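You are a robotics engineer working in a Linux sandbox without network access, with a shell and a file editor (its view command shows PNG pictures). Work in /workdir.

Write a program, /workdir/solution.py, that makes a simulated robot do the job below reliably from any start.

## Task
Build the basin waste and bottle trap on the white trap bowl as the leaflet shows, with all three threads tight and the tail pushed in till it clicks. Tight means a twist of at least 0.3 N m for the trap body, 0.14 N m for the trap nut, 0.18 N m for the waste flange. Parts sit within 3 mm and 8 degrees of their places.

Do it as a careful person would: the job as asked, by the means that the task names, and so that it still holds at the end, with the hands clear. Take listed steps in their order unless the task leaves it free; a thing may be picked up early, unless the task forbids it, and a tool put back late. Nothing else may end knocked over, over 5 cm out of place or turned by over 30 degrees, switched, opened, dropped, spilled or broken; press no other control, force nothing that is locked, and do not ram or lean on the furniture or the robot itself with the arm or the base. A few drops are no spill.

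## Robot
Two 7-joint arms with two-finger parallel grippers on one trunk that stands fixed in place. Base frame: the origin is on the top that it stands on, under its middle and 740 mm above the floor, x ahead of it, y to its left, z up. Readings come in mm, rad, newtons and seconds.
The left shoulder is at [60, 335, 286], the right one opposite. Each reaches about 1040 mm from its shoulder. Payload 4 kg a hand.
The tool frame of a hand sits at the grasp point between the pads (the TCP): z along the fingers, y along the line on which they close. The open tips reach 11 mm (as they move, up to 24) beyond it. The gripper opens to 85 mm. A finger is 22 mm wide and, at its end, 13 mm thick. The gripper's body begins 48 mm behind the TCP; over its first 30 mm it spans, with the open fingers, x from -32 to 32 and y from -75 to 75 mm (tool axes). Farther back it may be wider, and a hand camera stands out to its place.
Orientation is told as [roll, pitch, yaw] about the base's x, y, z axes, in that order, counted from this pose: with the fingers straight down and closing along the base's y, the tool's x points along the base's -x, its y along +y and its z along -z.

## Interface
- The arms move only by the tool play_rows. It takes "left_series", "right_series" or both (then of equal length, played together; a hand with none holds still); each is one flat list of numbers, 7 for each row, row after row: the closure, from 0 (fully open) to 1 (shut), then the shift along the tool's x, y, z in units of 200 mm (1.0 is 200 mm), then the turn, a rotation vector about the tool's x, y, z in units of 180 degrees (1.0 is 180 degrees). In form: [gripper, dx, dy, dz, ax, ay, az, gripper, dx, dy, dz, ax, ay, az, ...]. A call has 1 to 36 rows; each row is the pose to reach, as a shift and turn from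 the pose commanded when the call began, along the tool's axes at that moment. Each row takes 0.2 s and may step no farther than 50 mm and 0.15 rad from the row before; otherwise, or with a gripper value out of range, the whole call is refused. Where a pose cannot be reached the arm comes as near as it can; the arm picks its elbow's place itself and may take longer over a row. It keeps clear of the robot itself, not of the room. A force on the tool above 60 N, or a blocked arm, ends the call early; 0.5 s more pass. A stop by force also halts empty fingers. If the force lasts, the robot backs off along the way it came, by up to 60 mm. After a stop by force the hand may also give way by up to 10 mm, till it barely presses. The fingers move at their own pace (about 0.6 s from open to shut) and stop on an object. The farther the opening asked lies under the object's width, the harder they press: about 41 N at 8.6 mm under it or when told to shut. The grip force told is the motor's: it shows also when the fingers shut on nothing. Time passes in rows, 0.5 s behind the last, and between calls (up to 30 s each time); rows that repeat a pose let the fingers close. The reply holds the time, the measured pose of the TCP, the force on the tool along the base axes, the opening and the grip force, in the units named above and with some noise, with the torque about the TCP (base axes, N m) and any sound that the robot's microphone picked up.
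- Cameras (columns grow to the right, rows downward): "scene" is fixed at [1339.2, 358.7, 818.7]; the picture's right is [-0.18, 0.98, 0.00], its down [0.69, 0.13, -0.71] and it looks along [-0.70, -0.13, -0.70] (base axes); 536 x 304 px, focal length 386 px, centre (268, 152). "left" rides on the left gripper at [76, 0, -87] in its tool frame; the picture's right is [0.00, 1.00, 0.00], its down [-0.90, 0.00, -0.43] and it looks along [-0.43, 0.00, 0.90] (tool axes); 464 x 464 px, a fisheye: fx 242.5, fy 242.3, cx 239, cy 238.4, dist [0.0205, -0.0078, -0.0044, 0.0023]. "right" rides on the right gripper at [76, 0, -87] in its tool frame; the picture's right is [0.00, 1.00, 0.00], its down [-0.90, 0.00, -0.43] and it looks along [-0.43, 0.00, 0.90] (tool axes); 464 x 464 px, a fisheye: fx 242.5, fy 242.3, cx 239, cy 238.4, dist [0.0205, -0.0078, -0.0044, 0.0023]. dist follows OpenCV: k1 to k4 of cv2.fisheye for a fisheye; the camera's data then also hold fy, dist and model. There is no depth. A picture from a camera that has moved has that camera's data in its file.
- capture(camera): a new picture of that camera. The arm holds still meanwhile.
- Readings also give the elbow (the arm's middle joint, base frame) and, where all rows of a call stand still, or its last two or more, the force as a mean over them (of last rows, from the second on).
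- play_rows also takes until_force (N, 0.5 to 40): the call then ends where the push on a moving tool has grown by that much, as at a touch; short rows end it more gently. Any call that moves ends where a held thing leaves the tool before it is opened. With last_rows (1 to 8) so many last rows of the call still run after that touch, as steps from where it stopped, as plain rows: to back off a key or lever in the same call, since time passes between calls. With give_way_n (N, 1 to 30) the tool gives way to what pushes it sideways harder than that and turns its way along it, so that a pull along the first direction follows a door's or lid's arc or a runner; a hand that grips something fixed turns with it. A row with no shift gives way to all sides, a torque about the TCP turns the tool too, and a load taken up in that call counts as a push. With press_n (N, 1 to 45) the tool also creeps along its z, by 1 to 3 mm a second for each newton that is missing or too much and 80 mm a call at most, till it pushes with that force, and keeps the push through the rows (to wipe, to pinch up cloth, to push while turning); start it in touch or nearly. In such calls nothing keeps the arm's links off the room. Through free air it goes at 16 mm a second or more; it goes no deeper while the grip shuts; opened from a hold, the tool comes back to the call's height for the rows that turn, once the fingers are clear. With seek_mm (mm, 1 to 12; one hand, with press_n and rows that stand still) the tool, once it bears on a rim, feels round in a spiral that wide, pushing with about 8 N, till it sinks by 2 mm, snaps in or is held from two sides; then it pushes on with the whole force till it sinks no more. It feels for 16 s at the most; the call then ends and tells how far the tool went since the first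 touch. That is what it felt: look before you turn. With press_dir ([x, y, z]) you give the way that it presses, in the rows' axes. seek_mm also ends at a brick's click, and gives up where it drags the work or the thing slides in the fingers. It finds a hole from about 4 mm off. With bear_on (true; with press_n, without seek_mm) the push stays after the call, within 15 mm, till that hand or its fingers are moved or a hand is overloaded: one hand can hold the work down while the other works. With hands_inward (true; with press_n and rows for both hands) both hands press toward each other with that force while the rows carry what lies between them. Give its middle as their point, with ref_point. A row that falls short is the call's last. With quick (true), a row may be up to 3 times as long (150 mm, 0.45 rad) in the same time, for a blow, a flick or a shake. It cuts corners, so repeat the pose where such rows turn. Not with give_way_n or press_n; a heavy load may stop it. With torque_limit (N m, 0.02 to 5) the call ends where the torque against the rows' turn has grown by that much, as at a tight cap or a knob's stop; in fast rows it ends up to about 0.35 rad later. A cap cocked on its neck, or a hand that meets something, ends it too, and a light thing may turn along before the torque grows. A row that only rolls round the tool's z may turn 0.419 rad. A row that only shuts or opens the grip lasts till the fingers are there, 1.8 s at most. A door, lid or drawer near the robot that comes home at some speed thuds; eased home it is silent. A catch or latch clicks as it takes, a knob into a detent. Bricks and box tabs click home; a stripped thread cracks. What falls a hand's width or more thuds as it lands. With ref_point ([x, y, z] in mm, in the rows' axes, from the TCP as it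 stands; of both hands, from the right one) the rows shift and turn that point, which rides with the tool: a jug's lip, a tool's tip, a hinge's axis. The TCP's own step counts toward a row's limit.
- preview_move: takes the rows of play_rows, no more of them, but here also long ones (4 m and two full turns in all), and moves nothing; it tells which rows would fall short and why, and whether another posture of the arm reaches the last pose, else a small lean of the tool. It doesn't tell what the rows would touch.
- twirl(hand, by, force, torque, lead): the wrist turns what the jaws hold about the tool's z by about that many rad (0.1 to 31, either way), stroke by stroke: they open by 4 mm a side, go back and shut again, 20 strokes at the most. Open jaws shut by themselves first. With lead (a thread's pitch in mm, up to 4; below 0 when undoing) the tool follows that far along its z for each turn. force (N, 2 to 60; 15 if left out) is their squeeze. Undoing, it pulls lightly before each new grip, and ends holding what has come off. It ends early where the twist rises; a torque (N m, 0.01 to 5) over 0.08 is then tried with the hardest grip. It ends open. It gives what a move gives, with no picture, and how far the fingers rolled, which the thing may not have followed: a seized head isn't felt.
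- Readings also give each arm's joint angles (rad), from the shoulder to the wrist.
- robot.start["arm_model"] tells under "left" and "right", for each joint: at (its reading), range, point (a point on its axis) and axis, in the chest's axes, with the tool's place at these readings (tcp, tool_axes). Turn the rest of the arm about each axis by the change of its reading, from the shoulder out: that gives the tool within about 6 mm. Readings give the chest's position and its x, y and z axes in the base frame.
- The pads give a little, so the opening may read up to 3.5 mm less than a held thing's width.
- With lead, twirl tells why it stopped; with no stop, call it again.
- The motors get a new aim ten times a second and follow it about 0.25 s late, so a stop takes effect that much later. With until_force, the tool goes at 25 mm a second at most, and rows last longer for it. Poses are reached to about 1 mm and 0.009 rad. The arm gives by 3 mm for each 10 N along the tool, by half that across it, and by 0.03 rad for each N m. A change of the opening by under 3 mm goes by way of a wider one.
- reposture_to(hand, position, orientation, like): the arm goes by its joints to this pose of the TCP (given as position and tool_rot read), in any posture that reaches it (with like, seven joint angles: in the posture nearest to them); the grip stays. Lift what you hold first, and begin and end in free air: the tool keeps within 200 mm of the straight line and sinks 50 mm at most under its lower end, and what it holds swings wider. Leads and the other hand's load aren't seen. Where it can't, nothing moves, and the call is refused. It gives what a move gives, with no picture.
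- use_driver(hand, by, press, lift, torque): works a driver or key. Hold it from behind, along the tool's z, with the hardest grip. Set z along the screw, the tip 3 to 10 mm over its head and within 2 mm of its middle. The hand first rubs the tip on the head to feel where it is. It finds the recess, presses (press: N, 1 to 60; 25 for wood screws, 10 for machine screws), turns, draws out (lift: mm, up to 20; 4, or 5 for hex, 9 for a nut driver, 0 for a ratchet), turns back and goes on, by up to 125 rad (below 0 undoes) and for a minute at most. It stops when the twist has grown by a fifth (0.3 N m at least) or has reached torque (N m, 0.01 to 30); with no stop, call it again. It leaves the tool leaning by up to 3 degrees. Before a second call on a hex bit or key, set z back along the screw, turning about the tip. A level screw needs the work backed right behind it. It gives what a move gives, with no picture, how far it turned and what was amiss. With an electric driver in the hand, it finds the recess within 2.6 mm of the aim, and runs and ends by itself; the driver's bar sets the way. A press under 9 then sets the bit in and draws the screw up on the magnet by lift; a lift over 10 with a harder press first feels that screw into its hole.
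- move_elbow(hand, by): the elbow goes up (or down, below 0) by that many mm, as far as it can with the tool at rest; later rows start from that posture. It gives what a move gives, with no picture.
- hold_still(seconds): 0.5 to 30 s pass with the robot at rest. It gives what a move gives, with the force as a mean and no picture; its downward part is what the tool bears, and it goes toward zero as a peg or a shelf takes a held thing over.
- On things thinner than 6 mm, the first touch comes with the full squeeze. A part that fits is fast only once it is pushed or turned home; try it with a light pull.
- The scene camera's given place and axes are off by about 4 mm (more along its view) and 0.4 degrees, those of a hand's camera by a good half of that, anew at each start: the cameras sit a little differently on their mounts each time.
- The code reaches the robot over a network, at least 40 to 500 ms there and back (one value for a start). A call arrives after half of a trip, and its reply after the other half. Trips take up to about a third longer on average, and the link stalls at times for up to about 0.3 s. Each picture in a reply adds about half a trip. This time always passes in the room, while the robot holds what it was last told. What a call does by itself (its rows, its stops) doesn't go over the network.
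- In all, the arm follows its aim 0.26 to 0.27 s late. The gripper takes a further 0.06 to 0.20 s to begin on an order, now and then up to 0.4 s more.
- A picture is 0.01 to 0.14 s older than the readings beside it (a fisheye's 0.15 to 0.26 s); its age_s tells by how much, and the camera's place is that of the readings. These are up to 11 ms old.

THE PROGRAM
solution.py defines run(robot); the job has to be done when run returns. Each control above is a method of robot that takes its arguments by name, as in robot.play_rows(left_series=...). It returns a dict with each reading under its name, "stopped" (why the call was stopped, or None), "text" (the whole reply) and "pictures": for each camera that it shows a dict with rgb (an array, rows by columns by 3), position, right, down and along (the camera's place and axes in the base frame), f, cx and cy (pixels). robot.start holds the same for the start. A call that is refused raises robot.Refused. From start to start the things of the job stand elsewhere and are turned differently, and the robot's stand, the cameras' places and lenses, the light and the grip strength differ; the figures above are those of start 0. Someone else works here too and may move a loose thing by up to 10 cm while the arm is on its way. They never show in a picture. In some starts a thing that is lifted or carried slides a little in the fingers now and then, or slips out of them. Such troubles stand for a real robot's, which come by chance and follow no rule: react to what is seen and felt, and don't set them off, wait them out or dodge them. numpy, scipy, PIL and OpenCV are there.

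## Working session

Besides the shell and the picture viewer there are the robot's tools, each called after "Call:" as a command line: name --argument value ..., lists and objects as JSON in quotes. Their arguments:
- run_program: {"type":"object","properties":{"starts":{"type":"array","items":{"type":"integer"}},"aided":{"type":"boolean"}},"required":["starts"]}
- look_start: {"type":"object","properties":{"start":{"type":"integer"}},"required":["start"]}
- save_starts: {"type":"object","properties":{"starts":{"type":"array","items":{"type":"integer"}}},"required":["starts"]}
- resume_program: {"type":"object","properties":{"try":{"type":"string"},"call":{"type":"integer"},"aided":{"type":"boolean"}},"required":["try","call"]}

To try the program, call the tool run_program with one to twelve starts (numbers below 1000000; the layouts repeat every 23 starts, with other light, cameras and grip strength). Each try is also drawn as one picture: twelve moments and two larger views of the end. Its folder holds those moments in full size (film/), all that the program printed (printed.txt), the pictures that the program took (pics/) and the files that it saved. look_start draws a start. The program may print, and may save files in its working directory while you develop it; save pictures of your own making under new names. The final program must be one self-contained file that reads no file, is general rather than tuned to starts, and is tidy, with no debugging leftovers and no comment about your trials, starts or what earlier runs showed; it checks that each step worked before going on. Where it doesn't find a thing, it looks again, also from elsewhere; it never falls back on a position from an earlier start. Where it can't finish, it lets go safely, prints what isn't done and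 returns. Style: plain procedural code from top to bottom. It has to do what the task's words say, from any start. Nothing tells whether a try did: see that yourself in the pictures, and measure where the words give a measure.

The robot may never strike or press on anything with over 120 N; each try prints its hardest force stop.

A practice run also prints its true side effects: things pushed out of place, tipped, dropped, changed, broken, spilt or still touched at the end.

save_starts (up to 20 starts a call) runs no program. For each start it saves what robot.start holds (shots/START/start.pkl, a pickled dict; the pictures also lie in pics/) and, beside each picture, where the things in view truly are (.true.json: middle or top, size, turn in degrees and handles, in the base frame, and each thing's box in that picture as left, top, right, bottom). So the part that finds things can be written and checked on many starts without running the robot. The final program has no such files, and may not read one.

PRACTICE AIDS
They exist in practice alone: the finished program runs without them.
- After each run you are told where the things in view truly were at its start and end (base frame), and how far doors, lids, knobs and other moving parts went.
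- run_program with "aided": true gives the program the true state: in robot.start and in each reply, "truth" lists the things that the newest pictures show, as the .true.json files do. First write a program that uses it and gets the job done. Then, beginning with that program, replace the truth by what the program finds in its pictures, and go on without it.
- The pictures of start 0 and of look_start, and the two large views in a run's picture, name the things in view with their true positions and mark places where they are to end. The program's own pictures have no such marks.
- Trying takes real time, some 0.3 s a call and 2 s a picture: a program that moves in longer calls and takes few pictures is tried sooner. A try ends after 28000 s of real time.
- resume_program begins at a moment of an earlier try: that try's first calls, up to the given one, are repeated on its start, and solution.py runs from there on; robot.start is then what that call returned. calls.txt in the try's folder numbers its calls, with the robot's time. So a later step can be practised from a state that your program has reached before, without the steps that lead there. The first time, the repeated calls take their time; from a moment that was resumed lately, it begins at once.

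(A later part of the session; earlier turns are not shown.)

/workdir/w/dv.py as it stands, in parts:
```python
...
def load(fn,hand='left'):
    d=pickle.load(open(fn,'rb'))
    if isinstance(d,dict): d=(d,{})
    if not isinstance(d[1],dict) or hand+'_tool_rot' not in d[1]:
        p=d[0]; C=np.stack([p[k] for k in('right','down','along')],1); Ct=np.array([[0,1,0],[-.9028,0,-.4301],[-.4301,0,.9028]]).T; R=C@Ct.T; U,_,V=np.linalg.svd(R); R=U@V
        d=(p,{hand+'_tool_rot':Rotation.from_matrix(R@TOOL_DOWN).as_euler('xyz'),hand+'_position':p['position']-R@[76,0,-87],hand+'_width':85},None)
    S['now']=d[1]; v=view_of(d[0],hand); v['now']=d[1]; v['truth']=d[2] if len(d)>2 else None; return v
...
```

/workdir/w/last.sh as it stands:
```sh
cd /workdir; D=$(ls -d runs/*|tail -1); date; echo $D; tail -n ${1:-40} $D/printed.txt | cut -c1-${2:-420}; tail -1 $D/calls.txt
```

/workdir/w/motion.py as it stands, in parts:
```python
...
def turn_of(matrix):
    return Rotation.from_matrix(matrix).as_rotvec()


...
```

Call:
run_program --starts '[23,24,25,26,27,28,29,30,31,32,33,34]' --aided true

```text
start 23: the program ran to its end; ended at 45 s after 21 calls; force stops 0; side effects: none; picture: runs/016_start23/film.png
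truly, at the start (base frame, mm): trap bowl middle [863.0, 496.0, 30.0], turned 124.0 degrees; bowl seal middle [520.0, 216.0, 26.0], turned 45.0 degrees; dip tube middle [408.0, 316.0, 69.0], turned 45.0 degrees; compression washer middle [528.0, 160.0, 13.0], turned -110.0 degrees; basin gasket middle [639.0, 335.0, 27.0], turned 45.0 degrees; hair basket middle [726.0, 603.0, 21.0], turned -99.0 degrees; waste cover middle [500.0, 404.0, 27.0], turned 94.0 degrees; trap body middle [685.0, 270.0, 39.0], turned 60.0 degrees; trap nut middle [437.0, 251.0, 25.0], turned -125.0 degrees; waste tail middle [576.0, 484.0, 64.0], turned 45.0 degrees; waste flange middle [675.0, 511.0, 9.0], turned -138.0 degrees; trap leaflet middle [452.0, 630.0, 133.0], turned 42.0 degrees
truly, at the end (base frame, mm): trap bowl middle [863.0, 496.0, 30.0], turned 124.0 degrees; bowl seal middle [520.0, 216.0, 26.0], turned 45.0 degrees; dip tube middle [408.0, 316.0, 69.0], turned 45.0 degrees; compression washer middle [528.0, 160.0, 13.0], turned -110.0 degrees; basin gasket middle [639.0, 335.0, 27.0], turned 45.0 degrees; hair basket middle [726.0, 603.0, 21.0], turned -99.0 degrees; waste cover middle [500.0, 404.0, 27.0], turned 94.0 degrees; trap body middle [685.0, 270.0, 39.0], turned 60.0 degrees; trap nut middle [437.0, 251.0, 25.0], turned -125.0 degrees; waste tail middle [576.0, 484.0, 64.0], turned 45.0 degrees; waste flange middle [675.0, 511.0, 9.0], turned -138.0 degrees; clip pack middle [281.0, 16.0, 9.0], turned 49.0 degrees; olive pack middle [203.0, 94.0, 9.0], turned 49.0 degrees; trap kit board middle [550.0, 356.0, 16.0], turned 45.0 degrees
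  14.7 rep [480.0, 330.7, 300.2] [-0.002, -0.001, 2.356] F [0.1, 0.3, 0.1] M [0.02, -0.03, 0.0] w 85.3 0.1 
  16.0 v [430.5, 340.4, 248.5] [-0.002, 0.0, 2.356] F [-0.9, -0.4, -0.2] M [0.02, -0.03, 0.0] w 85.3 0.0 
  18.7 v [597.7, 435.9, 247.2] [0.0, -0.001, 2.356] F [0.0, -0.5, 0.3] M [0.0, -0.01, 0.0] w 85.3 0.2 
  21.5 v [730.4, 544.6, 232.5] [-0.307, 0.166, 2.33] F [0.8, 0.0, 0.3] M [-0.02, 0.05, 0.01] w 85.3 0.0 
  25.3 v [760.7, 537.9, 230.4] [0.15, 0.423, -2.499] F [0.5, -0.7, 0.1] M [0.02, 0.03, -0.01] w 85.3 0.0 
  28.0 v [640.0, 380.7, 229.5] [0.068, 0.08, -2.348] F [-1.2, 0.1, 0.5] M [0.01, -0.02, 0.01] w 85.3 0.1 
  31.7 v [640.5, 259.1, 231.0] [-0.002, 0.002, -1.049] F [-0.2, -0.5, -0.1] M [0.02, -0.03, 0.0] w 85.3 0.1 
  35.4 v [459.3, 229.2, 229.6] [0.007, 0.0, -2.363] F [0.5, 0.2, 0.5] M [-0.02, -0.02, -0.01] w 85.3 0.0 
  38.8 v [422.7, 69.4, 229.0] [-0.003, 0.004, -2.349] F [0.5, 0.8, -0.2] M [-0.04, 0.0, 0.0] w 85.3 0.1 
  43.6 v [379.2, 130.8, 231.0] [0.003, -0.002, 2.355] F [-0.1, -0.3, -0.1] M [0.0, -0.03, 0.03] w 85.3 0.2

start 24: the program ran to its end; ended at 36 s after 21 calls; force stops 0; side effects: none; picture: runs/016_start24/film.png
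truly, at the start (base frame, mm): trap bowl middle [870.0, 527.0, 30.0], turned 61.0 degrees; bowl seal middle [520.0, 216.0, 26.0], turned 45.0 degrees; dip tube middle [408.0, 316.0, 69.0], turned 45.0 degrees; compression washer middle [486.0, 165.0, 12.0], turned -30.0 degrees; basin gasket middle [639.0, 335.0, 27.0], turned 45.0 degrees; hair basket middle [736.0, 588.0, 21.0], turned -18.0 degrees; waste cover middle [463.0, 280.0, 27.0], turned 52.0 degrees; trap body middle [644.0, 541.0, 45.0], turned -57.0 degrees; trap nut middle [645.0, 212.0, 11.0], turned -37.0 degrees; waste tail middle [576.0, 484.0, 64.0], turned 45.0 degrees; waste flange middle [477.0, 392.0, 23.0], turned 173.0 degrees; trap leaflet middle [474.0, 625.0, 133.0], turned 42.0 degrees; trap kit board middle [550.0, 356.0, 16.0], turned 45.0 degrees
truly, at the end (base frame, mm): trap bowl middle [870.0, 527.0, 30.0], turned 61.0 degrees; bowl seal middle [520.0, 216.0, 26.0], turned 45.0 degrees; dip tube middle [408.0, 316.0, 69.0], turned 45.0 degrees; compression washer middle [486.0, 165.0, 12.0], turned -30.0 degrees; basin gasket middle [639.0, 335.0, 27.0], turned 45.0 degrees; hair basket middle [736.0, 588.0, 21.0], turned -18.0 degrees; waste cover middle [463.0, 280.0, 27.0], turned 52.0 degrees; trap body middle [644.0, 541.0, 45.0], turned -57.0 degrees; trap nut middle [645.0, 212.0, 11.0], turned -37.0 degrees; waste tail middle [576.0, 484.0, 64.0], turned 45.0 degrees; waste flange middle [477.0, 392.0, 23.0], turned 173.0 degrees; clip pack middle [281.0, 16.0, 9.0], turned 49.0 degrees; olive pack middle [203.0, 94.0, 9.0], turned 49.0 degrees; trap kit board middle [550.0, 356.0, 16.0], turned 45.0 degrees
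  14.0 rep [480.1, 330.1, 300.3] [0.0, -0.004, 2.356] F [-0.1, 0.5, -0.1] M [0.03, 0.0, 0.0] w 85.3 0.1 
  15.0 v [429.1, 339.8, 248.8] [-0.002, 0.009, 2.358] F [-0.3, 0.6, 0.4] M [-0.02, -0.02, 0.0] w 85.3 0.0 
  16.9 v [602.2, 441.2, 249.8] [0.005, -0.009, 2.356] F [0.1, 0.1, -0.4] M [-0.03, 0.03, 0.0] w 85.3 0.1 
  18.9 v [729.8, 538.2, 232.8] [-0.312, 0.166, 2.33] F [-0.2, 0.6, 0.7] M [-0.03, -0.01, 0.03] w 85.3 0.1 
  21.9 v [760.1, 540.1, 228.3] [0.152, 0.427, -2.498] F [-1.1, -0.1, -0.4] M [-0.03, -0.01, 0.01] w 85.3 0.2 
  24.1 v [635.4, 378.4, 229.9] [0.065, 0.08, -2.351] F [-0.3, -1.1, 1.0] M [0.0, 0.01, 0.01] w 85.3 0.0 
  26.9 v [643.9, 261.6, 229.4] [-0.005, 0.0, -1.047] F [-0.2, 0.3, 0.3] M [-0.03, 0.03, 0.01] w 85.3 0.0 
  29.8 v [457.6, 229.6, 229.5] [0.004, 0.002, -2.363] F [-0.6, -1.0, 0.1] M [0.01, -0.01, 0.01] w 85.3 0.0 
  31.8 v [422.0, 69.1, 230.7] [0.0, 0.002, -2.351] F [0.0, -0.4, 0.1] M [0.0, 0.0, 0.01] w 85.3 0.1 
  35.0 v [379.7, 132.5, 230.1] [0.005, -0.004, 2.355] F [-0.9, 0.3, 0.0] M [-0.02, -0.03, -0.01] w 85.3 0.0

start 25: the program ran to its end; ended at 42 s after 21 calls; force stops 0; side effects: none; picture: runs/016_start25/film.png
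truly, at the start (base frame, mm): trap bowl middle [878.0, 479.0, 30.0], turned -62.0 degrees; bowl seal middle [520.0, 216.0, 26.0], turned 45.0 degrees; dip tube middle [408.0, 316.0, 69.0], turned 45.0 degrees; compression washer middle [352.0, 336.0, 13.0], turned 179.0 degrees; basin gasket middle [639.0, 335.0, 27.0], turned 45.0 degrees; hair basket middle [611.0, 218.0, 21.0], turned -137.0 degrees; waste cover middle [724.0, 453.0, 13.0], turned 20.0 degrees; trap body middle [478.0, 386.0, 53.0], turned 45.0 degrees; trap nut middle [415.0, 213.0, 11.0], turned 88.0 degrees; waste tail middle [576.0, 484.0, 64.0], turned 45.0 degrees; waste flange middle [540.0, 337.0, 26.0], turned 45.0 degrees; trap leaflet middle [480.0, 648.0, 133.0], turned 48.0 degrees; trap kit board middle [550.0, 356.0, 16.0], turned 45.0 degrees
truly, at the end (base frame, mm): trap bowl middle [878.0, 479.0, 30.0], turned -62.0 degrees; bowl seal middle [520.0, 216.0, 26.0], turned 45.0 degrees; dip tube middle [408.0, 316.0, 69.0], turned 45.0 degrees; compression washer middle [352.0, 336.0, 13.0], turned 179.0 degrees; basin gasket middle [639.0, 335.0, 27.0], turned 45.0 degrees; hair basket middle [611.0, 218.0, 21.0], turned -137.0 degrees; waste cover middle [724.0, 453.0, 13.0], turned 20.0 degrees; trap body middle [478.0, 386.0, 53.0], turned 45.0 degrees; trap nut middle [415.0, 213.0, 11.0], turned 88.0 degrees; waste tail middle [576.0, 484.0, 64.0], turned 45.0 degrees; waste flange middle [540.0, 337.0, 26.0], turned 45.0 degrees; clip pack middle [281.0, 16.0, 9.0], turned 49.0 degrees; olive pack middle [203.0, 94.0, 9.0], turned 49.0 degrees; trap kit board middle [550.0, 356.0, 16.0], turned 45.0 degrees
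  13.7 rep [480.1, 330.4, 299.8] [0.002, -0.005, 2.356] F [-0.4, -0.2, -0.3] M [0.01, 0.02, 0.0] w 85.3 0.1 
  15.0 v [430.1, 339.4, 250.2] [0.0, 0.007, 2.356] F [0.2, -0.2, 0.9] M [0.0, -0.02, 0.03] w 85.3 0.1 
  17.6 v [599.4, 440.9, 249.6] [-0.002, -0.002, 2.356] F [0.0, -0.4, 0.1] M [0.03, 0.0, 0.02] w 85.3 0.1 
  20.2 v [730.5, 537.9, 230.7] [-0.311, 0.162, 2.332] F [-0.1, 0.5, 0.2] M [0.02, -0.01, 0.01] w 85.3 0.1 
  23.9 v [760.0, 541.4, 229.7] [0.155, 0.424, -2.494] F [-0.2, 0.8, 0.2] M [-0.02, 0.02, 0.02] w 85.3 0.1 
  26.8 v [639.6, 379.4, 229.4] [0.059, 0.082, -2.359] F [0.5, -0.7, -0.2] M [0.02, 0.02, -0.01] w 85.3 0.1 
  30.3 v [640.7, 261.8, 231.0] [-0.004, -0.002, -1.043] F [0.2, 0.3, 0.3] M [-0.04, -0.04, -0.02] w 85.3 0.1 
  33.8 v [459.7, 229.4, 230.3] [0.005, 0.002, -2.36] F [0.4, -0.1, 0.4] M [-0.01, 0.03, -0.01] w 85.3 0.0 
  36.3 v [420.3, 70.5, 230.9] [-0.005, -0.002, -2.356] F [0.4, 0.6, -0.5] M [0.05, 0.04, -0.03] w 85.3 0.0 
  40.2 v [378.9, 129.5, 228.3] [-0.002, 0.002, 2.357] F [0.1, 0.3, 0.1] M [-0.04, 0.01, 0.0] w 85.3 0.0

start 26: the program ran to its end; ended at 44 s after 21 calls; force stops 0; side effects: none; picture: runs/016_start26/film.png
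truly, at the start (base frame, mm): trap bowl middle [703.0, 592.0, 30.0], turned -128.0 degrees; bowl seal middle [520.0, 216.0, 26.0], turned 45.0 degrees; dip tube middle [408.0, 316.0, 69.0], turned 45.0 degrees; compression washer middle [762.0, 496.0, 5.0], turned -143.0 degrees; basin gasket middle [639.0, 335.0, 27.0], turned 45.0 degrees; hair basket middle [804.0, 575.0, 21.0], turned 123.0 degrees; waste cover middle [622.0, 551.0, 13.0], turned 97.0 degrees; trap body middle [459.0, 152.0, 39.0], turned -29.0 degrees; trap nut middle [693.0, 252.0, 11.0], turned -46.0 degrees; waste tail middle [576.0, 484.0, 64.0], turned 45.0 degrees; waste flange middle [346.0, 342.0, 10.0], turned 37.0 degrees; trap leaflet middle [477.0, 681.0, 133.0], turned 53.0 degrees; trap kit board middle [550.0, 356.0, 16.0], turned 45.0 degrees
truly, at the end (base frame, mm): trap bowl middle [703.0, 592.0, 30.0], turned -128.0 degrees; bowl seal middle [520.0, 216.0, 26.0], turned 45.0 degrees; dip tube middle [408.0, 316.0, 69.0], turned 45.0 degrees; compression washer middle [762.0, 496.0, 5.0], turned -143.0 degrees; basin gasket middle [639.0, 335.0, 27.0], turned 45.0 degrees; hair basket middle [804.0, 575.0, 21.0], turned 123.0 degrees; waste cover middle [622.0, 551.0, 13.0], turned 97.0 degrees; trap body middle [459.0, 152.0, 39.0], turned -29.0 degrees; trap nut middle [693.0, 252.0, 11.0], turned -46.0 degrees; waste tail middle [576.0, 484.0, 64.0], turned 45.0 degrees; waste flange middle [346.0, 342.0, 10.0], turned 37.0 degrees; clip pack middle [281.0, 16.0, 9.0], turned 49.0 degrees; olive pack middle [203.0, 94.0, 9.0], turned 49.0 degrees; trap kit board middle [550.0, 356.0, 16.0], turned 45.0 degrees
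  14.9 rep [480.4, 330.5, 300.2] [0.002, 0.003, 2.356] F [0.1, 0.0, -0.9] M [-0.04, -0.03, -0.03] w 85.1 0.2 
  16.3 v [428.0, 340.0, 251.0] [-0.003, -0.003, 2.356] F [-0.6, 0.0, 0.0] M [0.0, -0.01, 0.03] w 85.1 0.1 
  19.0 v [602.5, 438.7, 248.5] [-0.002, -0.005, 2.356] F [-1.2, 0.4, -0.7] M [0.0, 0.01, -0.02] w 85.1 0.1 
  21.8 v [728.8, 538.2, 228.3] [-0.306, 0.169, 2.328] F [0.1, 0.7, 0.3] M [0.02, 0.01, 0.02] w 85.1 0.0 
  25.7 v [759.8, 541.5, 231.5] [0.147, 0.424, -2.497] F [-0.6, -0.5, -0.1] M [-0.02, 0.0, 0.01] w 85.1 0.0 
  28.6 v [640.6, 380.4, 231.7] [0.07, 0.079, -2.353] F [0.4, 1.1, 0.4] M [0.0, 0.01, -0.04] w 85.1 0.1 
  32.3 v [638.5, 260.1, 227.5] [0.001, 0.003, -1.044] F [0.1, -0.2, 0.2] M [0.02, 0.02, 0.03] w 85.1 0.1 
  35.9 v [459.3, 232.5, 231.0] [0.004, 0.002, -2.36] F [-1.1, 0.1, -0.3] M [0.02, -0.01, -0.01] w 85.1 0.0 
  38.7 v [418.5, 66.5, 229.3] [-0.005, -0.003, -2.356] F [0.8, 0.4, 0.0] M [0.0, 0.03, -0.04] w 85.1 0.0 
  42.7 v [382.7, 131.9, 230.3] [-0.002, 0.003, 2.358] F [-1.0, -0.3, -1.0] M [-0.04, -0.02, 0.01] w 85.1 0.0

start 27: the program ran to its end; ended at 35 s after 21 calls; force stops 0; side effects: none; picture: runs/016_start27/film.png
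truly, at the start (base frame, mm): trap bowl middle [836.0, 551.0, 30.0], turned 178.0 degrees; bowl seal middle [520.0, 216.0, 26.0], turned 45.0 degrees; dip tube middle [408.0, 316.0, 69.0], turned 45.0 degrees; compression washer middle [610.0, 191.0, 5.0], turned -28.0 degrees; basin gasket middle [639.0, 335.0, 27.0], turned 45.0 degrees; hair basket middle [684.0, 278.0, 21.0], turned 101.0 degrees; waste cover middle [726.0, 368.0, 27.0], turned -91.0 degrees; trap body middle [499.0, 390.0, 53.0], turned -115.0 degrees; trap nut middle [574.0, 281.0, 25.0], turned 89.0 degrees; waste tail middle [576.0, 484.0, 64.0], turned 45.0 degrees; waste flange middle [389.0, 240.0, 9.0], turned -151.0 degrees; trap leaflet middle [542.0, 686.0, 133.0], turned 46.0 degrees; trap kit board middle [550.0, 356.0, 16.0], turned 45.0 degrees
truly, at the end (base frame, mm): trap bowl middle [836.0, 551.0, 30.0], turned 178.0 degrees; bowl seal middle [520.0, 216.0, 26.0], turned 45.0 degrees; dip tube middle [408.0, 316.0, 69.0], turned 45.0 degrees; compression washer middle [610.0, 191.0, 5.0], turned -28.0 degrees; basin gasket middle [639.0, 335.0, 27.0], turned 45.0 degrees; hair basket middle [684.0, 278.0, 21.0], turned 101.0 degrees; waste cover middle [726.0, 368.0, 27.0], turned -91.0 degrees; trap body middle [499.0, 390.0, 53.0], turned -115.0 degrees; trap nut middle [574.0, 281.0, 25.0], turned 89.0 degrees; waste tail middle [576.0, 484.0, 64.0], turned 45.0 degrees; waste flange middle [389.0, 240.0, 9.0], turned -151.0 degrees; clip pack middle [281.0, 16.0, 9.0], turned 49.0 degrees; olive pack middle [203.0, 94.0, 9.0], turned 49.0 degrees; trap kit board middle [550.0, 356.0, 16.0], turned 45.0 degrees
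  14.2 rep [480.0, 330.4, 300.0] [-0.002, -0.003, 2.356] F [0.1, -0.2, 0.3] M [-0.05, -0.02, -0.01] w 85.2 0.1 
  15.2 v [428.4, 339.1, 251.9] [0.004, 0.004, 2.356] F [0.1, 0.6, 0.4] M [-0.03, -0.01, 0.04] w 85.2 0.0 
  17.0 v [601.3, 441.5, 247.0] [0.0, -0.004, 2.354] F [0.0, -0.1, -0.5] M [0.03, 0.03, -0.02] w 85.2 0.1 
  18.8 v [731.3, 540.3, 231.4] [-0.311, 0.164, 2.336] F [2.0, 0.2, 0.8] M [0.03, 0.01, 0.0] w 85.2 0.0 
  21.8 v [759.5, 539.5, 230.2] [0.157, 0.43, -2.497] F [0.1, 0.3, 0.6] M [-0.01, 0.0, 0.0] w 85.2 0.1 
  23.7 v [635.7, 379.4, 230.8] [0.061, 0.077, -2.356] F [0.7, -0.5, 0.3] M [-0.02, -0.02, -0.01] w 85.2 0.0 
  26.5 v [643.1, 259.7, 229.6] [-0.003, 0.002, -1.046] F [-0.4, 0.2, 0.2] M [-0.04, 0.03, -0.04] w 85.2 0.0 
  29.3 v [459.4, 229.4, 230.3] [0.004, -0.002, -2.361] F [-0.7, 0.0, 0.0] M [0.0, 0.0, -0.01] w 85.2 0.2 
  31.1 v [420.5, 72.2, 231.0] [-0.002, 0.002, -2.355] F [-0.2, 0.5, 0.0] M [0.05, 0.02, 0.02] w 85.2 0.1 
  34.3 v [380.7, 128.2, 228.3] [-0.002, 0.0, 2.355] F [0.2, 0.1, -0.6] M [-0.01, 0.01, 0.01] w 85.2 0.1

start 28: the program ran to its end; ended at 38 s after 21 calls; force stops 0; side effects: none; picture: runs/016_start28/film.png
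truly, at the start (base frame, mm): trap bowl middle [774.0, 480.0, 30.0], turned 151.0 degrees; bowl seal middle [520.0, 216.0, 26.0], turned 45.0 degrees; dip tube middle [408.0, 316.0, 69.0], turned 45.0 degrees; compression washer middle [493.0, 462.0, 19.0], turned 22.0 degrees; basin gasket middle [639.0, 335.0, 27.0], turned 45.0 degrees; hair basket middle [741.0, 304.0, 21.0], turned -67.0 degrees; waste cover middle [438.0, 395.0, 27.0], turned 47.0 degrees; trap body middle [470.0, 154.0, 39.0], turned 118.0 degrees; trap nut middle [345.0, 293.0, 18.0], turned -145.0 degrees; waste tail middle [576.0, 484.0, 64.0], turned 45.0 degrees; waste flange middle [489.0, 296.0, 23.0], turned 15.0 degrees; trap leaflet middle [421.0, 609.0, 133.0], turned 42.0 degrees; trap kit board middle [550.0, 356.0, 16.0], turned 45.0 degrees
truly, at the end (base frame, mm): trap bowl middle [774.0, 480.0, 30.0], turned 151.0 degrees; bowl seal middle [520.0, 216.0, 26.0], turned 45.0 degrees; dip tube middle [408.0, 316.0, 69.0], turned 45.0 degrees; compression washer middle [493.0, 462.0, 19.0], turned 22.0 degrees; basin gasket middle [639.0, 335.0, 27.0], turned 45.0 degrees; hair basket middle [741.0, 304.0, 21.0], turned -67.0 degrees; waste cover middle [438.0, 395.0, 27.0], turned 47.0 degrees; trap body middle [470.0, 154.0, 39.0], turned 118.0 degrees; trap nut middle [345.0, 293.0, 18.0], turned -145.0 degrees; waste tail middle [576.0, 484.0, 64.0], turned 45.0 degrees; waste flange middle [489.0, 296.0, 23.0], turned 15.0 degrees; clip pack middle [281.0, 16.0, 9.0], turned 49.0 degrees; olive pack middle [203.0, 94.0, 9.0], turned 49.0 degrees; trap kit board middle [550.0, 356.0, 16.0], turned 45.0 degrees
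  13.7 rep [480.1, 330.2, 299.9] [0.0, 0.0, 2.355] F [-0.6, 0.2, 0.1] M [0.02, 0.02, -0.01] w 85.2 0.0 
  14.8 v [429.3, 340.1, 250.1] [0.0, 0.002, 2.358] F [-0.8, 0.0, 0.1] M [-0.02, -0.03, -0.01] w 85.2 0.2 
  17.1 v [600.8, 439.7, 251.1] [0.001, 0.0, 2.358] F [0.1, 0.9, 0.1] M [0.0, 0.02, 0.0] w 85.2 0.1 
  19.2 v [728.7, 539.7, 229.2] [-0.307, 0.162, 2.332] F [-0.1, -0.2, 0.4] M [0.02, 0.02, 0.03] w 85.2 0.1 
  22.7 v [760.7, 539.9, 229.3] [0.146, 0.427, -2.501] F [-0.3, 0.0, 0.2] M [-0.01, 0.0, -0.01] w 85.2 0.0 
  25.2 v [639.8, 380.5, 229.9] [0.072, 0.084, -2.36] F [1.0, 0.3, 0.1] M [-0.03, 0.03, -0.03] w 85.2 0.1 
  28.3 v [640.6, 259.8, 229.9] [-0.007, 0.007, -1.04] F [1.0, 0.2, 0.6] M [-0.03, 0.03, -0.01] w 85.2 0.1 
  31.4 v [459.1, 232.7, 229.7] [0.007, 0.0, -2.364] F [0.4, 1.3, -0.3] M [0.01, 0.0, -0.02] w 85.2 0.0 
  33.5 v [422.5, 67.3, 229.8] [0.002, 0.002, -2.349] F [0.4, 0.5, -0.4] M [0.03, 0.0, 0.01] w 85.2 0.1 
  37.1 v [380.1, 131.6, 230.5] [0.0, -0.002, 2.353] F [-0.5, -0.3, 0.0] M [-0.01, -0.03, 0.02] w 85.2 0.1

start 29: the program ran to its end; ended at 39 s after 21 calls; force stops 0; side effects: none; picture: runs/016_start29/film.png
truly, at the start (base frame, mm): trap bowl middle [690.0, 254.0, 30.0], turned -146.0 degrees; bowl seal middle [520.0, 216.0, 26.0], turned 45.0 degrees; dip tube middle [408.0, 316.0, 69.0], turned 45.0 degrees; compression washer middle [506.0, 428.0, 19.0], turned -142.0 degrees; basin gasket middle [639.0, 335.0, 27.0], turned 45.0 degrees; hair basket middle [789.0, 392.0, 21.0], turned 65.0 degrees; waste cover middle [497.0, 345.0, 27.0], turned 119.0 degrees; trap body middle [687.0, 521.0, 39.0], turned 41.0 degrees; trap nut middle [541.0, 122.0, 11.0], turned -108.0 degrees; waste tail middle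 [576.0, 484.0, 64.0], turned 45.0 degrees; waste flange middle [399.0, 187.0, 9.0], turned 92.0 degrees; trap leaflet middle [413.0, 552.0, 133.0], turned 43.0 degrees; trap kit board middle [550.0, 356.0, 16.0], turned 45.0 degrees
truly, at the end (base frame, mm): trap bowl middle [690.0, 254.0, 30.0], turned -146.0 degrees; bowl seal middle [520.0, 216.0, 26.0], turned 45.0 degrees; dip tube middle [408.0, 316.0, 69.0], turned 45.0 degrees; compression washer middle [506.0, 428.0, 19.0], turned -142.0 degrees; basin gasket middle [639.0, 335.0, 27.0], turned 45.0 degrees; hair basket middle [789.0, 392.0, 21.0], turned 65.0 degrees; waste cover middle [497.0, 345.0, 27.0], turned 119.0 degrees; trap body middle [687.0, 521.0, 39.0], turned 41.0 degrees; trap nut middle [541.0, 122.0, 11.0], turned -108.0 degrees; waste tail middle [576.0, 484.0, 64.0], turned 45.0 degrees; waste flange middle [399.0, 187.0, 9.0], turned 92.0 degrees; clip pack middle [281.0, 16.0, 9.0], turned 49.0 degrees; olive pack middle [203.0, 94.0, 9.0], turned 49.0 degrees; trap kit board middle [550.0, 356.0, 16.0], turned 45.0 degrees; trap leaflet middle [413.0, 552.0, 133.0], turned 43.0 degrees
  13.1 rep [479.9, 330.1, 300.1] [0.002, 0.0, 2.356] F [-0.7, 0.3, 0.4] M [0.0, 0.01, -0.02] w 85.3 0.0 
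  14.3 v [429.5, 339.9, 249.8] [0.002, 0.002, 2.358] F [0.3, -0.1, 0.1] M [-0.03, -0.03, 0.0] w 85.3 0.1 
  16.7 v [601.6, 439.4, 251.0] [0.0, 0.002, 2.356] F [0.4, -0.2, 0.3] M [-0.01, 0.01, 0.01] w 85.3 0.1 
  19.0 v [727.2, 541.1, 229.9] [-0.313, 0.156, 2.332] F [-0.3, -0.5, 0.6] M [-0.02, 0.04, 0.01] w 85.3 0.1 
  22.4 v [762.3, 539.0, 231.1] [0.157, 0.433, -2.501] F [0.6, -0.4, 0.5] M [0.0, 0.01, -0.01] w 85.3 0.1 
  25.2 v [638.6, 379.4, 228.1] [0.063, 0.07, -2.353] F [0.2, 0.6, -0.3] M [0.0, 0.0, 0.0] w 85.3 0.0 
  28.5 v [640.9, 260.3, 232.3] [0.003, 0.005, -1.044] F [-0.5, -0.1, 0.6] M [0.0, 0.04, 0.01] w 85.3 0.1 
  31.9 v [459.1, 230.2, 229.5] [0.004, -0.004, -2.358] F [0.4, -0.4, 0.2] M [0.01, 0.01, -0.01] w 85.3 0.1 
  34.3 v [420.2, 69.1, 230.9] [0.003, 0.0, -2.356] F [-0.2, 0.5, -0.4] M [-0.01, 0.0, 0.02] w 85.3 0.0 
  38.0 v [382.0, 131.7, 229.0] [0.0, 0.0, 2.356] F [0.1, -0.9, -0.5] M [0.0, 0.03, 0.0] w 85.3 0.1

start 30: the program ran to its end; ended at 36 s after 21 calls; force stops 0; side effects: none; picture: runs/016_start30/film.png
truly, at the start (base frame, mm): trap bowl middle [805.0, 610.0, 30.0], turned -43.0 degrees; bowl seal middle [517.0, 227.0, 26.0], turned 44.0 degrees; dip tube middle [408.0, 330.0, 69.0], turned 44.0 degrees; compression washer middle [680.0, 504.0, 5.0], turned -126.0 degrees; basin gasket middle [639.0, 343.0, 27.0], turned 44.0 degrees; hair basket middle [755.0, 446.0, 21.0], turned -46.0 degrees; waste cover middle [717.0, 308.0, 13.0], turned 148.0 degrees; trap body middle [479.0, 398.0, 53.0], turned 44.0 degrees; trap nut middle [369.0, 247.0, 11.0], turned 71.0 degrees; waste tail middle [579.0, 495.0, 64.0], turned 44.0 degrees; waste flange middle [552.0, 159.0, 9.0], turned -41.0 degrees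; trap leaflet middle [488.0, 651.0, 133.0], turned 44.0 degrees; trap kit board middle [550.0, 366.0, 16.0], turned 44.0 degrees
truly, at the end (base frame, mm): trap bowl middle [805.0, 610.0, 30.0], turned -43.0 degrees; bowl seal middle [517.0, 227.0, 26.0], turned 44.0 degrees; dip tube middle [408.0, 330.0, 69.0], turned 44.0 degrees; compression washer middle [680.0, 504.0, 5.0], turned -126.0 degrees; basin gasket middle [639.0, 343.0, 27.0], turned 44.0 degrees; hair basket middle [755.0, 446.0, 21.0], turned -46.0 degrees; waste cover middle [717.0, 308.0, 13.0], turned 148.0 degrees; trap body middle [479.0, 398.0, 53.0], turned 44.0 degrees; trap nut middle [369.0, 247.0, 11.0], turned 71.0 degrees; waste tail middle [579.0, 495.0, 64.0], turned 44.0 degrees; waste flange middle [552.0, 159.0, 9.0], turned -41.0 degrees; clip pack middle [281.0, 16.0, 9.0], turned 49.0 degrees; olive pack middle [203.0, 94.0, 9.0], turned 49.0 degrees; trap kit board middle [550.0, 366.0, 16.0], turned 44.0 degrees
  15.7 rep [480.1, 329.8, 299.6] [0.002, -0.002, 2.355] F [0.4, -0.5, 0.5] M [-0.01, 0.0, 0.04] w 85.2 0.1 
  16.7 v [427.8, 338.9, 251.5] [-0.002, 0.004, 2.356] F [0.0, 0.3, 0.3] M [-0.01, -0.03, 0.0] w 85.2 0.1 
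  18.5 v [600.6, 444.0, 253.2] [0.004, 0.002, 2.354] F [0.0, 0.6, 0.5] M [-0.03, 0.05, -0.03] w 85.2 0.0 
  20.3 v [731.7, 537.6, 225.9] [-0.316, 0.159, 2.333] F [-0.3, 1.1, -0.1] M [0.0, 0.0, 0.0] w 85.2 0.1 
  23.2 v [759.1, 540.0, 230.1] [0.157, 0.422, -2.494] F [0.2, -0.4, 0.1] M [-0.02, 0.01, -0.02] w 85.2 0.1 
  25.1 v [639.6, 381.5, 231.3] [0.065, 0.082, -2.354] F [-1.2, 0.6, -0.1] M [-0.02, -0.02, -0.04] w 85.2 0.1 
  27.9 v [639.8, 259.7, 228.3] [0.002, 0.005, -1.044] F [-0.4, 0.1, -0.6] M [0.03, -0.01, 0.0] w 85.2 0.1 
  30.7 v [459.2, 229.8, 230.6] [0.003, -0.005, -2.366] F [-0.1, 0.3, 0.6] M [-0.02, -0.01, 0.0] w 85.2 0.1 
  32.5 v [421.4, 69.4, 230.0] [-0.002, -0.002, -2.351] F [0.0, 0.3, 0.5] M [0.0, -0.03, 0.01] w 85.2 0.0 
  35.8 v [379.9, 131.0, 230.0] [-0.003, -0.002, 2.353] F [-1.0, -0.1, -0.1] M [-0.01, -0.04, -0.02] w 85.2 0.1

start 31: the program ran to its end; ended at 33 s after 21 calls; force stops 0; side effects: none; picture: runs/016_start31/film.png
truly, at the start (base frame, mm): trap bowl middle [658.0, 573.0, 30.0], turned -135.0 degrees; bowl seal middle [520.0, 216.0, 26.0], turned 45.0 degrees; dip tube middle [408.0, 316.0, 69.0], turned 45.0 degrees; compression washer middle [422.0, 384.0, 19.0], turned -142.0 degrees; basin gasket middle [639.0, 335.0, 27.0], turned 45.0 degrees; hair basket middle [798.0, 461.0, 21.0], turned -98.0 degrees; waste cover middle [501.0, 451.0, 27.0], turned -52.0 degrees; trap body middle [542.0, 113.0, 39.0], turned -40.0 degrees; trap nut middle [355.0, 255.0, 11.0], turned -6.0 degrees; waste tail middle [576.0, 484.0, 64.0], turned 45.0 degrees; waste flange middle [767.0, 331.0, 9.0], turned 97.0 degrees; trap leaflet middle [465.0, 654.0, 133.0], turned 45.0 degrees; trap kit board middle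 [550.0, 356.0, 16.0], turned 45.0 degrees
truly, at the end (base frame, mm): trap bowl middle [658.0, 573.0, 30.0], turned -135.0 degrees; bowl seal middle [520.0, 216.0, 26.0], turned 45.0 degrees; dip tube middle [408.0, 316.0, 69.0], turned 45.0 degrees; compression washer middle [422.0, 384.0, 19.0], turned -142.0 degrees; basin gasket middle [639.0, 335.0, 27.0], turned 45.0 degrees; hair basket middle [798.0, 461.0, 21.0], turned -98.0 degrees; waste cover middle [501.0, 451.0, 27.0], turned -52.0 degrees; trap body middle [542.0, 113.0, 39.0], turned -40.0 degrees; trap nut middle [355.0, 255.0, 11.0], turned -6.0 degrees; waste tail middle [576.0, 484.0, 64.0], turned 45.0 degrees; waste flange middle [767.0, 331.0, 9.0], turned 97.0 degrees; clip pack middle [281.0, 16.0, 9.0], turned 49.0 degrees; olive pack middle [203.0, 94.0, 9.0], turned 49.0 degrees; trap kit board middle [550.0, 356.0, 16.0], turned 45.0 degrees
  13.7 rep [479.8, 330.1, 300.1] [0.0, -0.001, 2.359] F [-0.3, 0.4, 0.2] M [-0.01, -0.02, -0.01] w 85.1 0.2 
  14.8 v [429.6, 340.2, 248.1] [0.0, 0.0, 2.354] F [0.1, 0.0, -0.2] M [0.02, -0.01, 0.01] w 85.1 0.1 
  16.6 v [600.8, 440.8, 252.4] [0.002, -0.002, 2.352] F [-0.5, -0.5, -0.5] M [0.04, -0.02, -0.02] w 85.1 0.0 
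  18.3 v [728.7, 543.4, 231.1] [-0.311, 0.162, 2.332] F [0.3, 0.1, 0.4] M [0.03, -0.01, 0.01] w 85.1 0.0 
  21.3 v [761.7, 535.7, 229.4] [0.161, 0.428, -2.491] F [-0.2, 0.2, 0.6] M [-0.02, 0.04, -0.05] w 85.1 0.0 
  23.0 v [637.8, 381.0, 227.2] [0.061, 0.084, -2.356] F [-1.0, -0.7, 0.5] M [0.04, 0.01, -0.02] w 85.1 0.0 
  25.7 v [640.8, 260.1, 232.2] [-0.009, 0.002, -1.042] F [0.2, 0.1, 0.4] M [-0.01, 0.0, -0.03] w 85.1 0.0 
  28.4 v [461.1, 230.0, 228.9] [0.002, 0.004, -2.363] F [-0.5, 0.4, -0.2] M [-0.01, 0.0, -0.01] w 85.1 0.1 
  30.1 v [421.4, 68.7, 233.1] [0.0, 0.0, -2.353] F [0.1, -0.3, -0.3] M [0.05, -0.03, 0.01] w 85.1 0.0 
  33.1 v [377.9, 130.8, 227.7] [0.0, 0.0, 2.353] F [0.6, 0.8, -0.1] M [-0.05, 0.02, 0.0] w 85.1 0.0

start 32: the program ran to its end; ended at 42 s after 21 calls; force stops 0; side effects: none; picture: runs/016_start32/film.png
truly, at the start (base frame, mm): trap bowl middle [767.0, 472.0, 30.0], turned -172.0 degrees; bowl seal middle [520.0, 216.0, 26.0], turned 45.0 degrees; dip tube middle [408.0, 316.0, 69.0], turned 45.0 degrees; compression washer middle [328.0, 317.0, 5.0], turned -4.0 degrees; basin gasket middle [639.0, 335.0, 27.0], turned 45.0 degrees; hair basket middle [427.0, 201.0, 21.0], turned -180.0 degrees; waste cover middle [755.0, 337.0, 13.0], turned 74.0 degrees; trap body middle [507.0, 428.0, 53.0], turned -77.0 degrees; trap nut middle [596.0, 168.0, 11.0], turned -105.0 degrees; waste tail middle [576.0, 484.0, 64.0], turned 45.0 degrees; waste flange middle [706.0, 597.0, 9.0], turned 19.0 degrees; trap kit board middle [550.0, 356.0, 16.0], turned 45.0 degrees; trap leaflet middle [505.0, 734.0, 133.0], turned 42.0 degrees
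truly, at the end (base frame, mm): trap bowl middle [767.0, 472.0, 30.0], turned -172.0 degrees; bowl seal middle [520.0, 216.0, 26.0], turned 45.0 degrees; dip tube middle [408.0, 316.0, 69.0], turned 45.0 degrees; compression washer middle [328.0, 317.0, 5.0], turned -4.0 degrees; basin gasket middle [639.0, 335.0, 27.0], turned 45.0 degrees; hair basket middle [427.0, 201.0, 21.0], turned -180.0 degrees; waste cover middle [755.0, 337.0, 13.0], turned 74.0 degrees; trap body middle [507.0, 428.0, 53.0], turned -77.0 degrees; trap nut middle [596.0, 168.0, 11.0], turned -105.0 degrees; waste tail middle [576.0, 484.0, 64.0], turned 45.0 degrees; waste flange middle [706.0, 597.0, 9.0], turned 19.0 degrees; clip pack middle [281.0, 16.0, 9.0], turned 49.0 degrees; olive pack middle [203.0, 94.0, 9.0], turned 49.0 degrees; trap kit board middle [550.0, 356.0, 16.0], turned 45.0 degrees
  15.5 rep [480.1, 330.1, 300.0] [0.002, 0.001, 2.358] F [-0.5, 0.3, 0.5] M [0.01, -0.03, -0.01] w 85.2 0.0 
  16.8 v [430.4, 339.8, 249.4] [0.002, 0.001, 2.36] F [-0.2, 0.3, 0.0] M [0.0, 0.01, 0.0] w 85.2 0.1 
  19.1 v [599.9, 440.2, 248.9] [-0.002, -0.005, 2.349] F [0.3, -0.2, -0.2] M [-0.03, -0.02, -0.02] w 85.2 0.0 
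  21.7 v [730.7, 537.4, 231.5] [-0.314, 0.164, 2.332] F [0.4, 0.5, 0.3] M [-0.01, 0.0, 0.0] w 85.2 0.0 
  25.3 v [759.2, 541.7, 231.8] [0.153, 0.424, -2.494] F [-0.2, -0.1, 0.4] M [0.0, 0.01, 0.01] w 85.2 0.1 
  28.0 v [639.1, 378.3, 230.0] [0.063, 0.077, -2.36] F [0.4, 0.0, 0.2] M [-0.01, 0.01, 0.0] w 85.2 0.0 
  31.4 v [641.1, 262.6, 229.3] [-0.002, 0.0, -1.044] F [0.3, 0.8, 0.4] M [-0.02, 0.02, -0.01] w 85.2 0.0 
  34.7 v [458.9, 228.8, 229.8] [0.007, 0.004, -2.36] F [-0.4, 0.0, 0.4] M [0.02, 0.01, 0.01] w 85.2 0.0 
  37.2 v [420.6, 69.5, 231.1] [0.0, -0.003, -2.356] F [-0.5, 0.5, 0.2] M [0.0, 0.01, -0.03] w 85.2 0.1 
  40.9 v [379.8, 131.8, 229.1] [-0.004, 0.0, 2.36] F [-0.4, -0.1, 0.7] M [-0.02, -0.01, 0.01] w 85.2 0.0

start 33: the program ran to its end; ended at 34 s after 21 calls; force stops 0; side effects: none; picture: runs/016_start33/film.png
truly, at the start (base frame, mm): trap bowl middle [706.0, 272.0, 30.0], turned -155.0 degrees; bowl seal middle [520.0, 216.0, 26.0], turned 45.0 degrees; dip tube middle [408.0, 316.0, 69.0], turned 45.0 degrees; compression washer middle [701.0, 483.0, 5.0], turned -127.0 degrees; basin gasket middle [639.0, 335.0, 27.0], turned 45.0 degrees; hair basket middle [685.0, 564.0, 21.0], turned 15.0 degrees; waste cover middle [336.0, 269.0, 13.0], turned 93.0 degrees; trap body middle [518.0, 404.0, 53.0], turned 167.0 degrees; trap nut middle [349.0, 375.0, 11.0], turned -104.0 degrees; waste tail middle [576.0, 484.0, 64.0], turned 45.0 degrees; waste flange middle [743.0, 407.0, 18.0], turned -40.0 degrees; trap leaflet middle [485.0, 634.0, 133.0], turned 44.0 degrees; trap kit board middle [550.0, 356.0, 16.0], turned 45.0 degrees
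truly, at the end (base frame, mm): trap bowl middle [706.0, 272.0, 30.0], turned -155.0 degrees; bowl seal middle [520.0, 216.0, 26.0], turned 45.0 degrees; dip tube middle [408.0, 316.0, 69.0], turned 45.0 degrees; compression washer middle [701.0, 483.0, 5.0], turned -127.0 degrees; basin gasket middle [639.0, 335.0, 27.0], turned 45.0 degrees; hair basket middle [685.0, 564.0, 21.0], turned 15.0 degrees; waste cover middle [336.0, 269.0, 13.0], turned 93.0 degrees; trap body middle [518.0, 404.0, 53.0], turned 167.0 degrees; trap nut middle [349.0, 375.0, 11.0], turned -104.0 degrees; waste tail middle [576.0, 484.0, 64.0], turned 45.0 degrees; waste flange middle [743.0, 407.0, 18.0], turned -40.0 degrees; clip pack middle [281.0, 16.0, 9.0], turned 49.0 degrees; olive pack middle [203.0, 94.0, 9.0], turned 49.0 degrees; trap kit board middle [550.0, 356.0, 16.0], turned 45.0 degrees
  13.9 rep [479.9, 330.0, 299.9] [-0.004, -0.002, 2.356] F [0.1, -1.2, -0.5] M [0.01, 0.02, 0.01] w 85.2 0.1 
  14.9 v [428.4, 339.4, 250.8] [0.005, 0.002, 2.356] F [-1.1, 1.2, 0.2] M [0.0, -0.02, -0.01] w 85.2 0.1 
  16.8 v [601.2, 441.6, 248.4] [-0.002, 0.002, 2.358] F [0.6, -0.4, -0.5] M [-0.01, 0.02, -0.01] w 85.2 0.0 
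  18.5 v [730.0, 537.3, 230.3] [-0.31, 0.161, 2.328] F [1.1, 0.4, 0.3] M [0.0, 0.01, 0.0] w 85.2 0.0 
  21.5 v [760.8, 540.5, 231.5] [0.152, 0.428, -2.494] F [0.0, 0.0, -0.5] M [0.03, 0.02, 0.01] w 85.2 0.1 
  23.6 v [638.0, 381.6, 230.6] [0.065, 0.075, -2.353] F [0.6, -0.6, -0.4] M [0.02, 0.04, -0.01] w 85.2 0.1 
  26.3 v [640.8, 259.2, 229.0] [0.003, 0.0, -1.045] F [0.0, -0.4, 0.0] M [0.0, 0.0, 0.02] w 85.2 0.0 
  29.0 v [459.3, 229.8, 231.1] [0.0, -0.004, -2.369] F [0.5, 0.8, 0.1] M [-0.05, -0.03, -0.03] w 85.2 0.1 
  30.7 v [423.0, 70.7, 229.8] [-0.004, 0.0, -2.353] F [0.4, -0.8, 0.5] M [0.02, 0.04, -0.03] w 85.2 0.1 
  33.9 v [378.5, 131.4, 230.5] [0.002, 0.003, 2.357] F [-0.9, 0.3, 0.0] M [0.01, 0.0, -0.03] w 85.2 0.2

start 34: the program ran to its end; ended at 40 s after 21 calls; force stops 0; side effects: none; picture: runs/016_start34/film.png
truly, at the start (base frame, mm): trap bowl middle [821.0, 517.0, 30.0], turned -154.0 degrees; bowl seal middle [514.0, 207.0, 26.0], turned 44.0 degrees; dip tube middle [403.0, 309.0, 69.0], turned 44.0 degrees; compression washer middle [460.0, 136.0, 5.0], turned -116.0 degrees; basin gasket middle [634.0, 324.0, 27.0], turned 44.0 degrees; hair basket middle [782.0, 388.0, 21.0], turned -159.0 degrees; waste cover middle [638.0, 581.0, 13.0], turned -94.0 degrees; trap body middle [474.0, 378.0, 53.0], turned 44.0 degrees; trap nut middle [707.0, 441.0, 19.0], turned -4.0 degrees; waste tail middle [574.0, 475.0, 64.0], turned 44.0 degrees; waste flange middle [542.0, 290.0, 24.0], turned -125.0 degrees; trap leaflet middle [501.0, 711.0, 133.0], turned 49.0 degrees; trap kit board middle [545.0, 346.0, 16.0], turned 44.0 degrees
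truly, at the end (base frame, mm): trap bowl middle [821.0, 517.0, 30.0], turned -154.0 degrees; bowl seal middle [514.0, 207.0, 26.0], turned 44.0 degrees; dip tube middle [403.0, 309.0, 69.0], turned 44.0 degrees; compression washer middle [460.0, 136.0, 5.0], turned -116.0 degrees; basin gasket middle [634.0, 324.0, 27.0], turned 44.0 degrees; hair basket middle [782.0, 388.0, 21.0], turned -159.0 degrees; waste cover middle [638.0, 581.0, 13.0], turned -94.0 degrees; trap body middle [474.0, 378.0, 53.0], turned 44.0 degrees; trap nut middle [707.0, 441.0, 19.0], turned -4.0 degrees; waste tail middle [574.0, 475.0, 64.0], turned 44.0 degrees; waste flange middle [542.0, 290.0, 24.0], turned -125.0 degrees; clip pack middle [281.0, 16.0, 9.0], turned 49.0 degrees; olive pack middle [203.0, 94.0, 9.0], turned 49.0 degrees; trap kit board middle [545.0, 346.0, 16.0], turned 44.0 degrees
  14.7 rep [480.1, 329.9, 300.3] [0.002, 0.0, 2.358] F [0.1, 0.6, 0.2] M [-0.01, -0.01, 0.0] w 85.3 0.2 
  15.9 v [429.1, 340.3, 249.9] [0.002, 0.002, 2.359] F [-0.9, -0.4, -0.7] M [-0.03, -0.01, -0.01] w 85.3 0.1 
  18.5 v [600.1, 439.3, 250.6] [-0.007, -0.002, 2.349] F [0.4, 0.1, -0.3] M [0.02, 0.02, 0.01] w 85.3 0.1 
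  20.8 v [730.4, 540.5, 229.9] [-0.305, 0.162, 2.332] F [0.9, 0.1, 0.2] M [-0.01, 0.0, 0.0] w 85.3 0.0 
  24.3 v [760.4, 540.1, 229.4] [0.155, 0.431, -2.492] F [-0.2, -0.4, 0.0] M [0.0, -0.03, 0.01] w 85.3 0.1 
  26.8 v [639.7, 380.6, 229.8] [0.058, 0.078, -2.353] F [0.3, 0.2, 0.3] M [-0.04, 0.01, -0.02] w 85.3 0.0 
  30.1 v [639.4, 260.4, 231.3] [-0.002, -0.004, -1.045] F [-0.5, -0.7, 0.5] M [-0.01, 0.0, -0.02] w 85.3 0.2 
  33.4 v [460.5, 229.7, 230.7] [0.003, 0.0, -2.363] F [-0.4, -0.4, 0.8] M [0.0, -0.03, 0.0] w 85.3 0.1 
  35.7 v [419.2, 70.2, 230.1] [0.0, 0.004, -2.353] F [-0.1, 0.4, -0.7] M [0.02, 0.0, -0.01] w 85.3 0.0 
  39.3 v [380.7, 130.7, 228.6] [0.004, 0.0, 2.353] F [0.7, -0.2, -0.3] M [0.04, 0.01, 0.04] w 85.3 0.1
```

```bash
cd /workdir && sh w/last.sh 12 200; ls runs
```

```text
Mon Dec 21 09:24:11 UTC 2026
runs/016_start34
  14.7 rep [480.1, 329.9, 300.3] [0.002, 0.0, 2.358] F [0.1, 0.6, 0.2] M [-0.01, -0.01, 0.0] w 85.3 0.2 
  15.9 v [429.1, 340.3, 249.9] [0.002, 0.002, 2.359] F [-0.9, -0.4, -0.7] M [-0.03, -0.01, -0.01] w 85.3 0.1 
  18.5 v [600.1, 439.3, 250.6] [-0.007, -0.002, 2.349] F [0.4, 0.1, -0.3] M [0.02, 0.02, 0.01] w 85.3 0.1 
  20.8 v [730.4, 540.5, 229.9] [-0.305, 0.162, 2.332] F [0.9, 0.1, 0.2] M [-0.01, 0.0, 0.0] w 85.3 0.0 
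  24.3 v [760.4, 540.1, 229.4] [0.155, 0.431, -2.492] F [-0.2, -0.4, 0.0] M [0.0, -0.03, 0.01] w 85.3 0.1 
  26.8 v [639.7, 380.6, 229.8] [0.058, 0.078, -2.353] F [0.3, 0.2, 0.3] M [-0.04, 0.01, -0.02] w 85.3 0.0 
  30.1 v [639.4, 260.4, 231.3] [-0.002, -0.004, -1.045] F [-0.5, -0.7, 0.5] M [-0.01, 0.0, -0.02] w 85.3 0.2 
  33.4 v [460.5, 229.7, 230.7] [0.003, 0.0, -2.363] F [-0.4, -0.4, 0.8] M [0.0, -0.03, 0.0] w 85.3 0.1 
  35.7 v [419.2, 70.2, 230.1] [0.0, 0.004, -2.353] F [-0.1, 0.4, -0.7] M [0.02, 0.0, -0.01] w 85.3 0.0 
  39.3 v [380.7, 130.7, 228.6] [0.004, 0.0, 2.353] F [0.7, -0.2, -0.3] M [0.04, 0.01, 0.04] w 85.3 0.1 
21 40.1 s capture
002_start1
004_start0
005_start0
006_start0
007_start0
008_start0
009_start0
010_start4
011_start0
012_start0
013_start0
014_start0
015_start0
016_start23
016_start24
016_start25
016_start26
016_start27
016_start28
016_start29
016_start30
016_start31
016_start32
016_start33
016_start34
```

```bash
cd /workdir
python3 - <<'E'
exec(open('w/dv.py').read())
for s in (23,24,28,30):
  print(s)
  for k in range(0,9,2):
    v=load(f'runs/016_start{s}/sv{k}.pkl'); p,R=v['tool']
    print('   ',(v['position']-p)@R,v['age_s'], turn_of(R.T@v['axes']))
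E
grep -h -o "the commanded pose[^|]*" runs/*/printed.txt | head -3; grep -o "say(tag.*" w/dev.py | head -1; sed -n '/^def say/,/^def tru/p' w/dev.py | cut -c150-600
```

```text
23
    [ 75.8   -1.46 -87.  ] 0.231 [-0.35 -0.35  1.54]
    [ 75.16  -0.61 -85.84] 0.246 [-0.35 -0.35  1.54]
    [ 77.18   0.07 -86.3 ] 0.247 [-0.35 -0.35  1.54]
    [ 76.79  -0.34 -86.9 ] 0.224 [-0.35 -0.35  1.54]
    [ 75.49  -0.96 -87.05] 0.249 [-0.35 -0.35  1.54]
24
    [ 76.16  -1.03 -86.82] 0.203 [-0.35 -0.35  1.54]
    [ 75.89  -0.64 -85.94] 0.197 [-0.35 -0.35  1.54]
    [ 77.1    0.39 -86.37] 0.205 [-0.35 -0.35  1.54]
    [ 77.18   0.6  -87.04] 0.202 [-0.35 -0.35  1.54]
    [ 75.95  -1.14 -87.01] 0.183 [-0.35 -0.35  1.54]
28
    [ 76.83  -1.28 -86.95] 0.231 [-0.35 -0.35  1.54]
    [ 76.32  -1.09 -86.7 ] 0.207 [-0.35 -0.35  1.54]
    [ 76.26   1.33 -86.03] 0.206 [-0.35 -0.35  1.54]
    [ 77.08   0.71 -86.7 ] 0.203 [-0.35 -0.35  1.54]
    [ 76.76  -1.09 -87.35] 0.205 [-0.35 -0.35  1.54]
30
    [ 77.21   0.45 -86.99] 0.188 [-0.35 -0.35  1.54]
    [ 77.06   0.39 -86.97] 0.183 [-0.35 -0.35  1.54]
    [ 76.11   1.58 -86.13] 0.199 [-0.35 -0.36  1.54]
    [ 75.66   0.93 -86.88] 0.176 [-0.35 -0.35  1.54]
    [ 77.47  -0.09 -87.16] 0.203 [-0.35 -0.35  1.54]
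the commanded pose now lies on the row's line, as far along as the tool got [410.9, 29.9, 10.7] [-0.2, -0.4, 0.8] 21.8
the commanded pose now lies on the row's line, as far along as the tool got [409.6, 29.8, 16.7] [-0.5, 1.1, 0.4] 28.7
the commanded pose now lies on the row's line, as far along as the tool got [410.4, 29.5, 19.9] [-0.5, 1.5, 1.2] 35.4
say(tag,h='left'):


,'|'.join(extra).replace('; the commanded pose now lies on the row\'s line, as far along as the tool got','').replace('the force on the tool changed by as much as was asked','touch'))
```

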